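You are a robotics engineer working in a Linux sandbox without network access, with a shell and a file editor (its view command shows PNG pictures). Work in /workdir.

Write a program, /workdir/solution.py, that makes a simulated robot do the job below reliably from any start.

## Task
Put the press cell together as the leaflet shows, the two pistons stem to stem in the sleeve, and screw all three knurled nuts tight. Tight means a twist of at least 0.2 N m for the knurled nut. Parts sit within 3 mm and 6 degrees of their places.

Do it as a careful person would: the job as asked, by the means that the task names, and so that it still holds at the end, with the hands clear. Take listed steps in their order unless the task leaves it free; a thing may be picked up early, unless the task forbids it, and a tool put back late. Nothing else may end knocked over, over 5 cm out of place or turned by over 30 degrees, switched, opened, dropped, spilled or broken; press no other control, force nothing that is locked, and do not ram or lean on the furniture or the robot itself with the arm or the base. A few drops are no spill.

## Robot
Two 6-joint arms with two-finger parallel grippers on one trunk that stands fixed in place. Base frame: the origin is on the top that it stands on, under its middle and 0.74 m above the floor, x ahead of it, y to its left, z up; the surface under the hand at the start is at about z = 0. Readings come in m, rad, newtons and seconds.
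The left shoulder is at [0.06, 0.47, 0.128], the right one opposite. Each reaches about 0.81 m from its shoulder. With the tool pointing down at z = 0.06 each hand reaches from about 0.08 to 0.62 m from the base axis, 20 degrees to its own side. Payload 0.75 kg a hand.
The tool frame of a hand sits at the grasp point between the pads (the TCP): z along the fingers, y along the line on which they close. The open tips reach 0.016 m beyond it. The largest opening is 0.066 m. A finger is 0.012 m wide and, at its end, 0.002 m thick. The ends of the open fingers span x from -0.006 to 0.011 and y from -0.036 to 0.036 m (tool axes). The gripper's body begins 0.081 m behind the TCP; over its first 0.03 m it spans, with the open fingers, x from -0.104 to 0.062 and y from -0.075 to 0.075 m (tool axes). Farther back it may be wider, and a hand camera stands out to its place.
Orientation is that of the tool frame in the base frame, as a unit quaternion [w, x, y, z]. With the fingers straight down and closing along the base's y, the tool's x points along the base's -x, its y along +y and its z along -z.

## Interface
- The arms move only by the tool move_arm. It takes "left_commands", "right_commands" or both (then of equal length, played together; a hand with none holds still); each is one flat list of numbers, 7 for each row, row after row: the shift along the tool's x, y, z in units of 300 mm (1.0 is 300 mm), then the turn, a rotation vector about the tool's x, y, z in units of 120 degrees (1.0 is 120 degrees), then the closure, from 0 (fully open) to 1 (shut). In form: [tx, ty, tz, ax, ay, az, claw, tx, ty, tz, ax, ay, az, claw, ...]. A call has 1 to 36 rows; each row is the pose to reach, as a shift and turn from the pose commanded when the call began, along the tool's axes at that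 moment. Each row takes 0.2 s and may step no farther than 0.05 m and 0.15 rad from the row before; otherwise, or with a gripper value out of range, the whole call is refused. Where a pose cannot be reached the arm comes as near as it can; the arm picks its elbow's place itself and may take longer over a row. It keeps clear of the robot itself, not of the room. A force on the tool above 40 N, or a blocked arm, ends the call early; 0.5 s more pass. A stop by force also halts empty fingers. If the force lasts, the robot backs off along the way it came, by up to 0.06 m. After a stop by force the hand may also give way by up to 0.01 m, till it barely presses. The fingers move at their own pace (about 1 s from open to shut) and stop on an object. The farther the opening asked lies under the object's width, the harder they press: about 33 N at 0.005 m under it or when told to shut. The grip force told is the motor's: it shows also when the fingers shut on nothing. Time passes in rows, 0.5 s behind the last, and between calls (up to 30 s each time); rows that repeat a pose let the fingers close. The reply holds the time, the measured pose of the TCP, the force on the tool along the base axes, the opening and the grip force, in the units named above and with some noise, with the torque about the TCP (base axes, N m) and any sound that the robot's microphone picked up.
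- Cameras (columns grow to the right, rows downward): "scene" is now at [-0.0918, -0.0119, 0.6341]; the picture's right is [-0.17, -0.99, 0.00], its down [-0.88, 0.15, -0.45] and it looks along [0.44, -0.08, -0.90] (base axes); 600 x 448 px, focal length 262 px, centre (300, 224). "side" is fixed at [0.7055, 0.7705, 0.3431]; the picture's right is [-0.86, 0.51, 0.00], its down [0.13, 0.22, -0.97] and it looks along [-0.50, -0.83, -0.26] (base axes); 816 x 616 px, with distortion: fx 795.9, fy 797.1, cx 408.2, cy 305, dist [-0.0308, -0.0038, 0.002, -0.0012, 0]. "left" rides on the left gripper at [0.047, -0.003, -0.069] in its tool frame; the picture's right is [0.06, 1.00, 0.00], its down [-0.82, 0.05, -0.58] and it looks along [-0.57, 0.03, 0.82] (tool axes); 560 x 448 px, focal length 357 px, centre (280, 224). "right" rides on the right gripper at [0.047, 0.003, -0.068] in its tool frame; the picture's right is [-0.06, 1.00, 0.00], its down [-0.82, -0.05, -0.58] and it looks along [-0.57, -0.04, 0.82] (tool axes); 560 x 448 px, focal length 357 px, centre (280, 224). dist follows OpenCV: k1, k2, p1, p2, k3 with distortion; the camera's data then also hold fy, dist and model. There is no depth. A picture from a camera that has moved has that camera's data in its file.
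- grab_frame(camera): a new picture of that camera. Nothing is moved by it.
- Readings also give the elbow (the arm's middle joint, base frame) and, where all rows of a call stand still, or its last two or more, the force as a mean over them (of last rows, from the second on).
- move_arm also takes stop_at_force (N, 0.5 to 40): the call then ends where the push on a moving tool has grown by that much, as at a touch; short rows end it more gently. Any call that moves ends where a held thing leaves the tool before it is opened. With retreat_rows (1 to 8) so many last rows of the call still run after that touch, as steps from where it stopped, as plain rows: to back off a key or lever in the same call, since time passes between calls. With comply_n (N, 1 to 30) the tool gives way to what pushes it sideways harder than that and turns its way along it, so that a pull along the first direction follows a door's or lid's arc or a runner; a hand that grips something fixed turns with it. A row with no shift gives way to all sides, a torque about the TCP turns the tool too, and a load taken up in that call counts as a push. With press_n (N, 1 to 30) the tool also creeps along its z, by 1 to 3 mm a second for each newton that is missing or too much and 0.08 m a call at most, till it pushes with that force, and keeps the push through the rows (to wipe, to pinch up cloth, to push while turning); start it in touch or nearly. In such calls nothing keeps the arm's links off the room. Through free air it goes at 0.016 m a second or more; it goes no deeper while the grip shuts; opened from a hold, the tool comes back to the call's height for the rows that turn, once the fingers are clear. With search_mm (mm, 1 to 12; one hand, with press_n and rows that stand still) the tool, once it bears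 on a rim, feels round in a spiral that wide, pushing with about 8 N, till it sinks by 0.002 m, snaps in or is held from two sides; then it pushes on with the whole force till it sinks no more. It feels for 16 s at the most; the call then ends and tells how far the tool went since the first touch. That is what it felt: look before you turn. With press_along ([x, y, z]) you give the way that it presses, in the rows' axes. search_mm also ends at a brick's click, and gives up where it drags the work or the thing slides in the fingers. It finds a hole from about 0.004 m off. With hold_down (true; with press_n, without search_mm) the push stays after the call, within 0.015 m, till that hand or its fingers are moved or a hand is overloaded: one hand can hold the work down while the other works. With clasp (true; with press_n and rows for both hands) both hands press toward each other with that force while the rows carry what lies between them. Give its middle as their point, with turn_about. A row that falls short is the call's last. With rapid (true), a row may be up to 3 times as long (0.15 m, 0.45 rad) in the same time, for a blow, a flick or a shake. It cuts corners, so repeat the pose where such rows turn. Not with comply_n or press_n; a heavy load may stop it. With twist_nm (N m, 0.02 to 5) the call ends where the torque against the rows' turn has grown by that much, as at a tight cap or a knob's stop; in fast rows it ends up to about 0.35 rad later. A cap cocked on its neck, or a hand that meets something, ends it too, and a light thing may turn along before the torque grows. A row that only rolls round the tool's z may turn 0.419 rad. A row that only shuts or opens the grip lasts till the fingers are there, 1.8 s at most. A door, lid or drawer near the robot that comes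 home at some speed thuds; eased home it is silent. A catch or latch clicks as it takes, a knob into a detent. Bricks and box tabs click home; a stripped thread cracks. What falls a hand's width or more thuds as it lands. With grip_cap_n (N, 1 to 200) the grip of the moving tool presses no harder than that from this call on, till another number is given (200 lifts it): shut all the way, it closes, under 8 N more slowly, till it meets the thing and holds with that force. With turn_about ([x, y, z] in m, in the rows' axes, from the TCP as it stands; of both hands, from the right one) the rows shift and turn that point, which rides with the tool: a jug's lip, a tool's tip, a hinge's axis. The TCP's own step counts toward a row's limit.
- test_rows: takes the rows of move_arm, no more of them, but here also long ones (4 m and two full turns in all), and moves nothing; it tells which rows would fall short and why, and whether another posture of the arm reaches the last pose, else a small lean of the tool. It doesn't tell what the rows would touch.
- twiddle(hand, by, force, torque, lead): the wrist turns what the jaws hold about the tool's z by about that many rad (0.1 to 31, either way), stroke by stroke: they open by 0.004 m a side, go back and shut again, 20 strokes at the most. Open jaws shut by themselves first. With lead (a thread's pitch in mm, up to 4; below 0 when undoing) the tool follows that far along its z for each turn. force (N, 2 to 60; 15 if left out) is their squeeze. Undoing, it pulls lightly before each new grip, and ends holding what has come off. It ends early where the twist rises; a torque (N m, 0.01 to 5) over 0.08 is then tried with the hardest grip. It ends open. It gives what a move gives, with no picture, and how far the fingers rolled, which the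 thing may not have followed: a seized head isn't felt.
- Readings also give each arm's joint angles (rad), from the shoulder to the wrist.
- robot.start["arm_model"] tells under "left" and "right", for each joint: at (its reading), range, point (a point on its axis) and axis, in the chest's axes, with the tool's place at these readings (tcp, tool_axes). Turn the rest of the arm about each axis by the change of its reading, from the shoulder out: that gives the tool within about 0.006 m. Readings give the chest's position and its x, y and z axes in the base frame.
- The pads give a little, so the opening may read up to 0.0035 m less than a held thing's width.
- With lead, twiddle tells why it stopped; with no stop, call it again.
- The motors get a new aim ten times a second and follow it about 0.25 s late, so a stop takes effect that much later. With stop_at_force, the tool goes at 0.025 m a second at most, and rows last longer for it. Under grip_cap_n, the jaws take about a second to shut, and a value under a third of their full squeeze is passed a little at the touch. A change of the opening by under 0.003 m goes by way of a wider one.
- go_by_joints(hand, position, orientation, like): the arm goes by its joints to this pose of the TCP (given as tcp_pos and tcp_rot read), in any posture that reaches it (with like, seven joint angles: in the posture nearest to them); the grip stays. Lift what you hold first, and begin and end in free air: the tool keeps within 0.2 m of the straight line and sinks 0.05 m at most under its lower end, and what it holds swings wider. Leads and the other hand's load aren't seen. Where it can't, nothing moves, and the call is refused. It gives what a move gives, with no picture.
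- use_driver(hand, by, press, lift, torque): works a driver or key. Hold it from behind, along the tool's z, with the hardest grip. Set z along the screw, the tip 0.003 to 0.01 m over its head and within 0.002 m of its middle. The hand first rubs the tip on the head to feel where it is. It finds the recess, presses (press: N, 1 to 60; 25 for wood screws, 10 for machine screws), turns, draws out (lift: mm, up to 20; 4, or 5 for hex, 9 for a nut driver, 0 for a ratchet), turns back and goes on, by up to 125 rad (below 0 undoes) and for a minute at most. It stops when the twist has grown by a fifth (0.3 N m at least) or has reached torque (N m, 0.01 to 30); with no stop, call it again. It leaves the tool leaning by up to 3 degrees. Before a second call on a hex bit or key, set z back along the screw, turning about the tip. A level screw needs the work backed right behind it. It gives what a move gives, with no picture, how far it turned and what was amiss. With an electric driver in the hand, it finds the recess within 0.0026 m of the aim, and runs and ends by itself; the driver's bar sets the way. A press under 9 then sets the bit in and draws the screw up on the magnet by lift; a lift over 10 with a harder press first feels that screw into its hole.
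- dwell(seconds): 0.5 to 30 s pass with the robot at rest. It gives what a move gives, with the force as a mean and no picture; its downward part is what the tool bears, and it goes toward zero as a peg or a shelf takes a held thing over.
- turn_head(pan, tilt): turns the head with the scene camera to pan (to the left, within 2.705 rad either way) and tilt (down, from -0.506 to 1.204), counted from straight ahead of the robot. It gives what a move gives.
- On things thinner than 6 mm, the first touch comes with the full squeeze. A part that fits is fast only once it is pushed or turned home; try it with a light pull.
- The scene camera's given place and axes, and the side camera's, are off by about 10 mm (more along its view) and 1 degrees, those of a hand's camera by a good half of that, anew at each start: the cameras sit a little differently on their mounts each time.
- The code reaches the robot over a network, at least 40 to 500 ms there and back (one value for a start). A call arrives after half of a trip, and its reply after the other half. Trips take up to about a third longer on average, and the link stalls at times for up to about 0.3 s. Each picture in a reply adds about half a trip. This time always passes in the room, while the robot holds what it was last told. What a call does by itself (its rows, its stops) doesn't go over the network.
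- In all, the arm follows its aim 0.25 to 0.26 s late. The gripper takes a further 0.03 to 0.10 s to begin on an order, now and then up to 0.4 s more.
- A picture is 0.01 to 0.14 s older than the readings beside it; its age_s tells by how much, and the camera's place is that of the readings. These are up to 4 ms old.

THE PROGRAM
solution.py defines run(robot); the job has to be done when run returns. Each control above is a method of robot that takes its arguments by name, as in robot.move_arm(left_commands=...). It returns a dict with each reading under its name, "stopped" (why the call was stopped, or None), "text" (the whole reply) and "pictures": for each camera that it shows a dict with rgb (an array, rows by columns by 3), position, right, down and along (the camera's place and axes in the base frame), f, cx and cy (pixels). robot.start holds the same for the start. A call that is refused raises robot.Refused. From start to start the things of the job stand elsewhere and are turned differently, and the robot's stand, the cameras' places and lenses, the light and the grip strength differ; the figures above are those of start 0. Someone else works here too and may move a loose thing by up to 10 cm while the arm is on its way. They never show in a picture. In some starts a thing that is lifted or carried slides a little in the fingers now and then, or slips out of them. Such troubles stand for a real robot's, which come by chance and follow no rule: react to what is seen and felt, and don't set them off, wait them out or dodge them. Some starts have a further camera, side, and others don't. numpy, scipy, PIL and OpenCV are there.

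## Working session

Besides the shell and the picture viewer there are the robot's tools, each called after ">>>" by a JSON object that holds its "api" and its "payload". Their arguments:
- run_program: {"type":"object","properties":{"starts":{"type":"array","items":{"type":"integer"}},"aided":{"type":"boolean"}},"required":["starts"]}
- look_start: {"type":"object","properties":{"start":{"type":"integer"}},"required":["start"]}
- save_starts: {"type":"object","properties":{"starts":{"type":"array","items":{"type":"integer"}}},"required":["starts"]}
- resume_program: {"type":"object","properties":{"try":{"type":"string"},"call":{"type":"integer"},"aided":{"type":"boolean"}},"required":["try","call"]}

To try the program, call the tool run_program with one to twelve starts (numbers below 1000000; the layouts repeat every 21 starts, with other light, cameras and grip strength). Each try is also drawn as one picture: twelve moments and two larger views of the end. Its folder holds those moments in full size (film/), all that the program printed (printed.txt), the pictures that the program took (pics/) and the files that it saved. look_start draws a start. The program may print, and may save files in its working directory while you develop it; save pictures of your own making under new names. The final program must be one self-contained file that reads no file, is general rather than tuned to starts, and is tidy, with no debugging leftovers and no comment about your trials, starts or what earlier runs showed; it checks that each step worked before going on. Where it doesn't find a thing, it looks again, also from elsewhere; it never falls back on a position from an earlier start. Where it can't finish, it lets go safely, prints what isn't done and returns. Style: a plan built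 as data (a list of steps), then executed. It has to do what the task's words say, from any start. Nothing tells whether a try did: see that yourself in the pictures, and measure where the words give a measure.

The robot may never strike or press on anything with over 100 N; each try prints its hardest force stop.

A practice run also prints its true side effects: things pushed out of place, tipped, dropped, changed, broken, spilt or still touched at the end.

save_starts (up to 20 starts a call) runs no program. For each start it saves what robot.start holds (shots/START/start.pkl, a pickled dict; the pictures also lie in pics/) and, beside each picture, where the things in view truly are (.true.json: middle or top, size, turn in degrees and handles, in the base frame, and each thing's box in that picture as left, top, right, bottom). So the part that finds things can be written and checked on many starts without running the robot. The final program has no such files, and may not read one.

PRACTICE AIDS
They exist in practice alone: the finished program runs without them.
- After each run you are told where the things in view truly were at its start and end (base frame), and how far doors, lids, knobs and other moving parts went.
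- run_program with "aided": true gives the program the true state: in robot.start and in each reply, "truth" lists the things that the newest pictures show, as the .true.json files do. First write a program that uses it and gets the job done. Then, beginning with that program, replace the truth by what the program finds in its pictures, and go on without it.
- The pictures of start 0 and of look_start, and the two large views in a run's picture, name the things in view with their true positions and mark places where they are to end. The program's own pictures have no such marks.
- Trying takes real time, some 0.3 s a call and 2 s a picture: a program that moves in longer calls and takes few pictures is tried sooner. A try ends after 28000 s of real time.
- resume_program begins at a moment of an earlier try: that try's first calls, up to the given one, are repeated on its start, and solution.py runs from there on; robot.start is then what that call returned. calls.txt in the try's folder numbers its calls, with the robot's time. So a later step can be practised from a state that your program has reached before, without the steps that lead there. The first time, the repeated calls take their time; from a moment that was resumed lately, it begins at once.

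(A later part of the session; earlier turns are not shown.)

View /workdir/v/a.png

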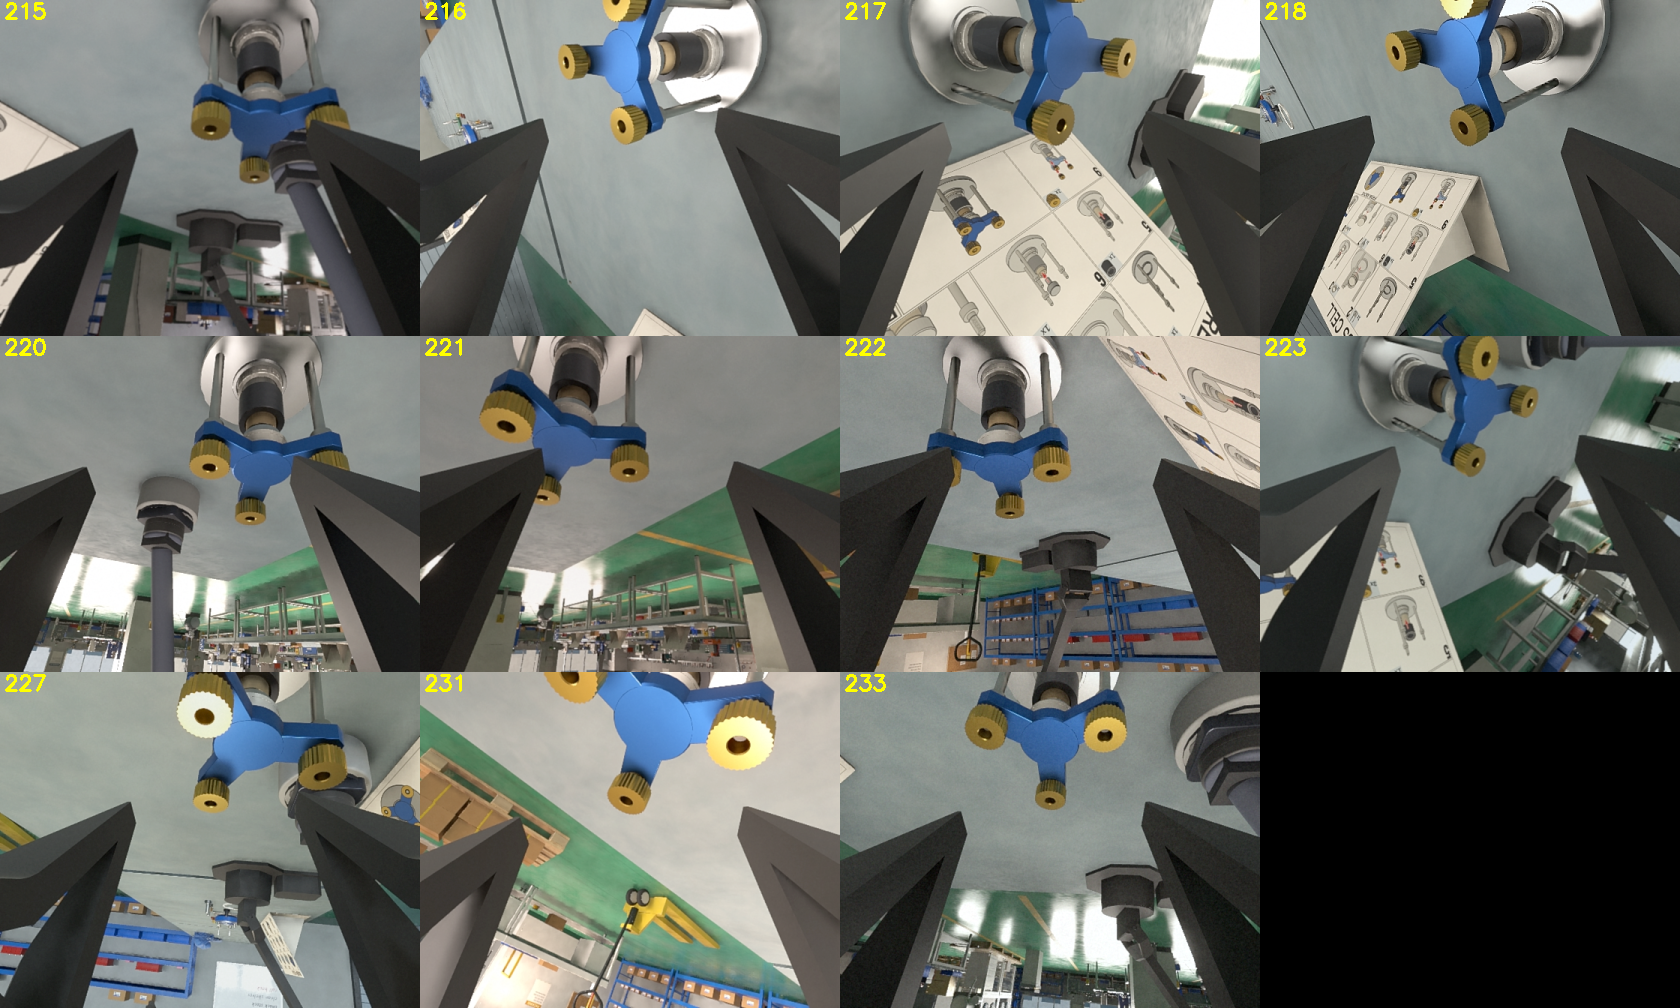

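```bash
cd /workdir; cmp solution.py runs/052_start233/solution.py && echo "same file as tested"; grep -c "Not done" runs/052_start*/printed.txt | tr '\n' ' '; echo; grep -h "^  " runs/052_start*/printed.txt; grep -n -i -E "#.*(start [0-9]|trial|earlier run|debug|dev)" solution.py; grep -E "^(import|from) " solution.py
```

```text
same file as tested
runs/052_start215/printed.txt:0 runs/052_start216/printed.txt:0 runs/052_start217/printed.txt:0 runs/052_start218/printed.txt:0 runs/052_start220/printed.txt:0 runs/052_start221/printed.txt:0 runs/052_start222/printed.txt:0 runs/052_start223/printed.txt:0 runs/052_start227/printed.txt:0 runs/052_start231/printed.txt:0 runs/052_start233/printed.txt:0 
  the base is not where it was seen last
  the piston is not where it was seen last
  the cup is not where it was seen last
import functools
import itertools
import operator
from collections import Counter, namedtuple
import cv2
import numpy as np
from scipy.optimize import least_squares
from scipy.spatial.transform import Rotation
```

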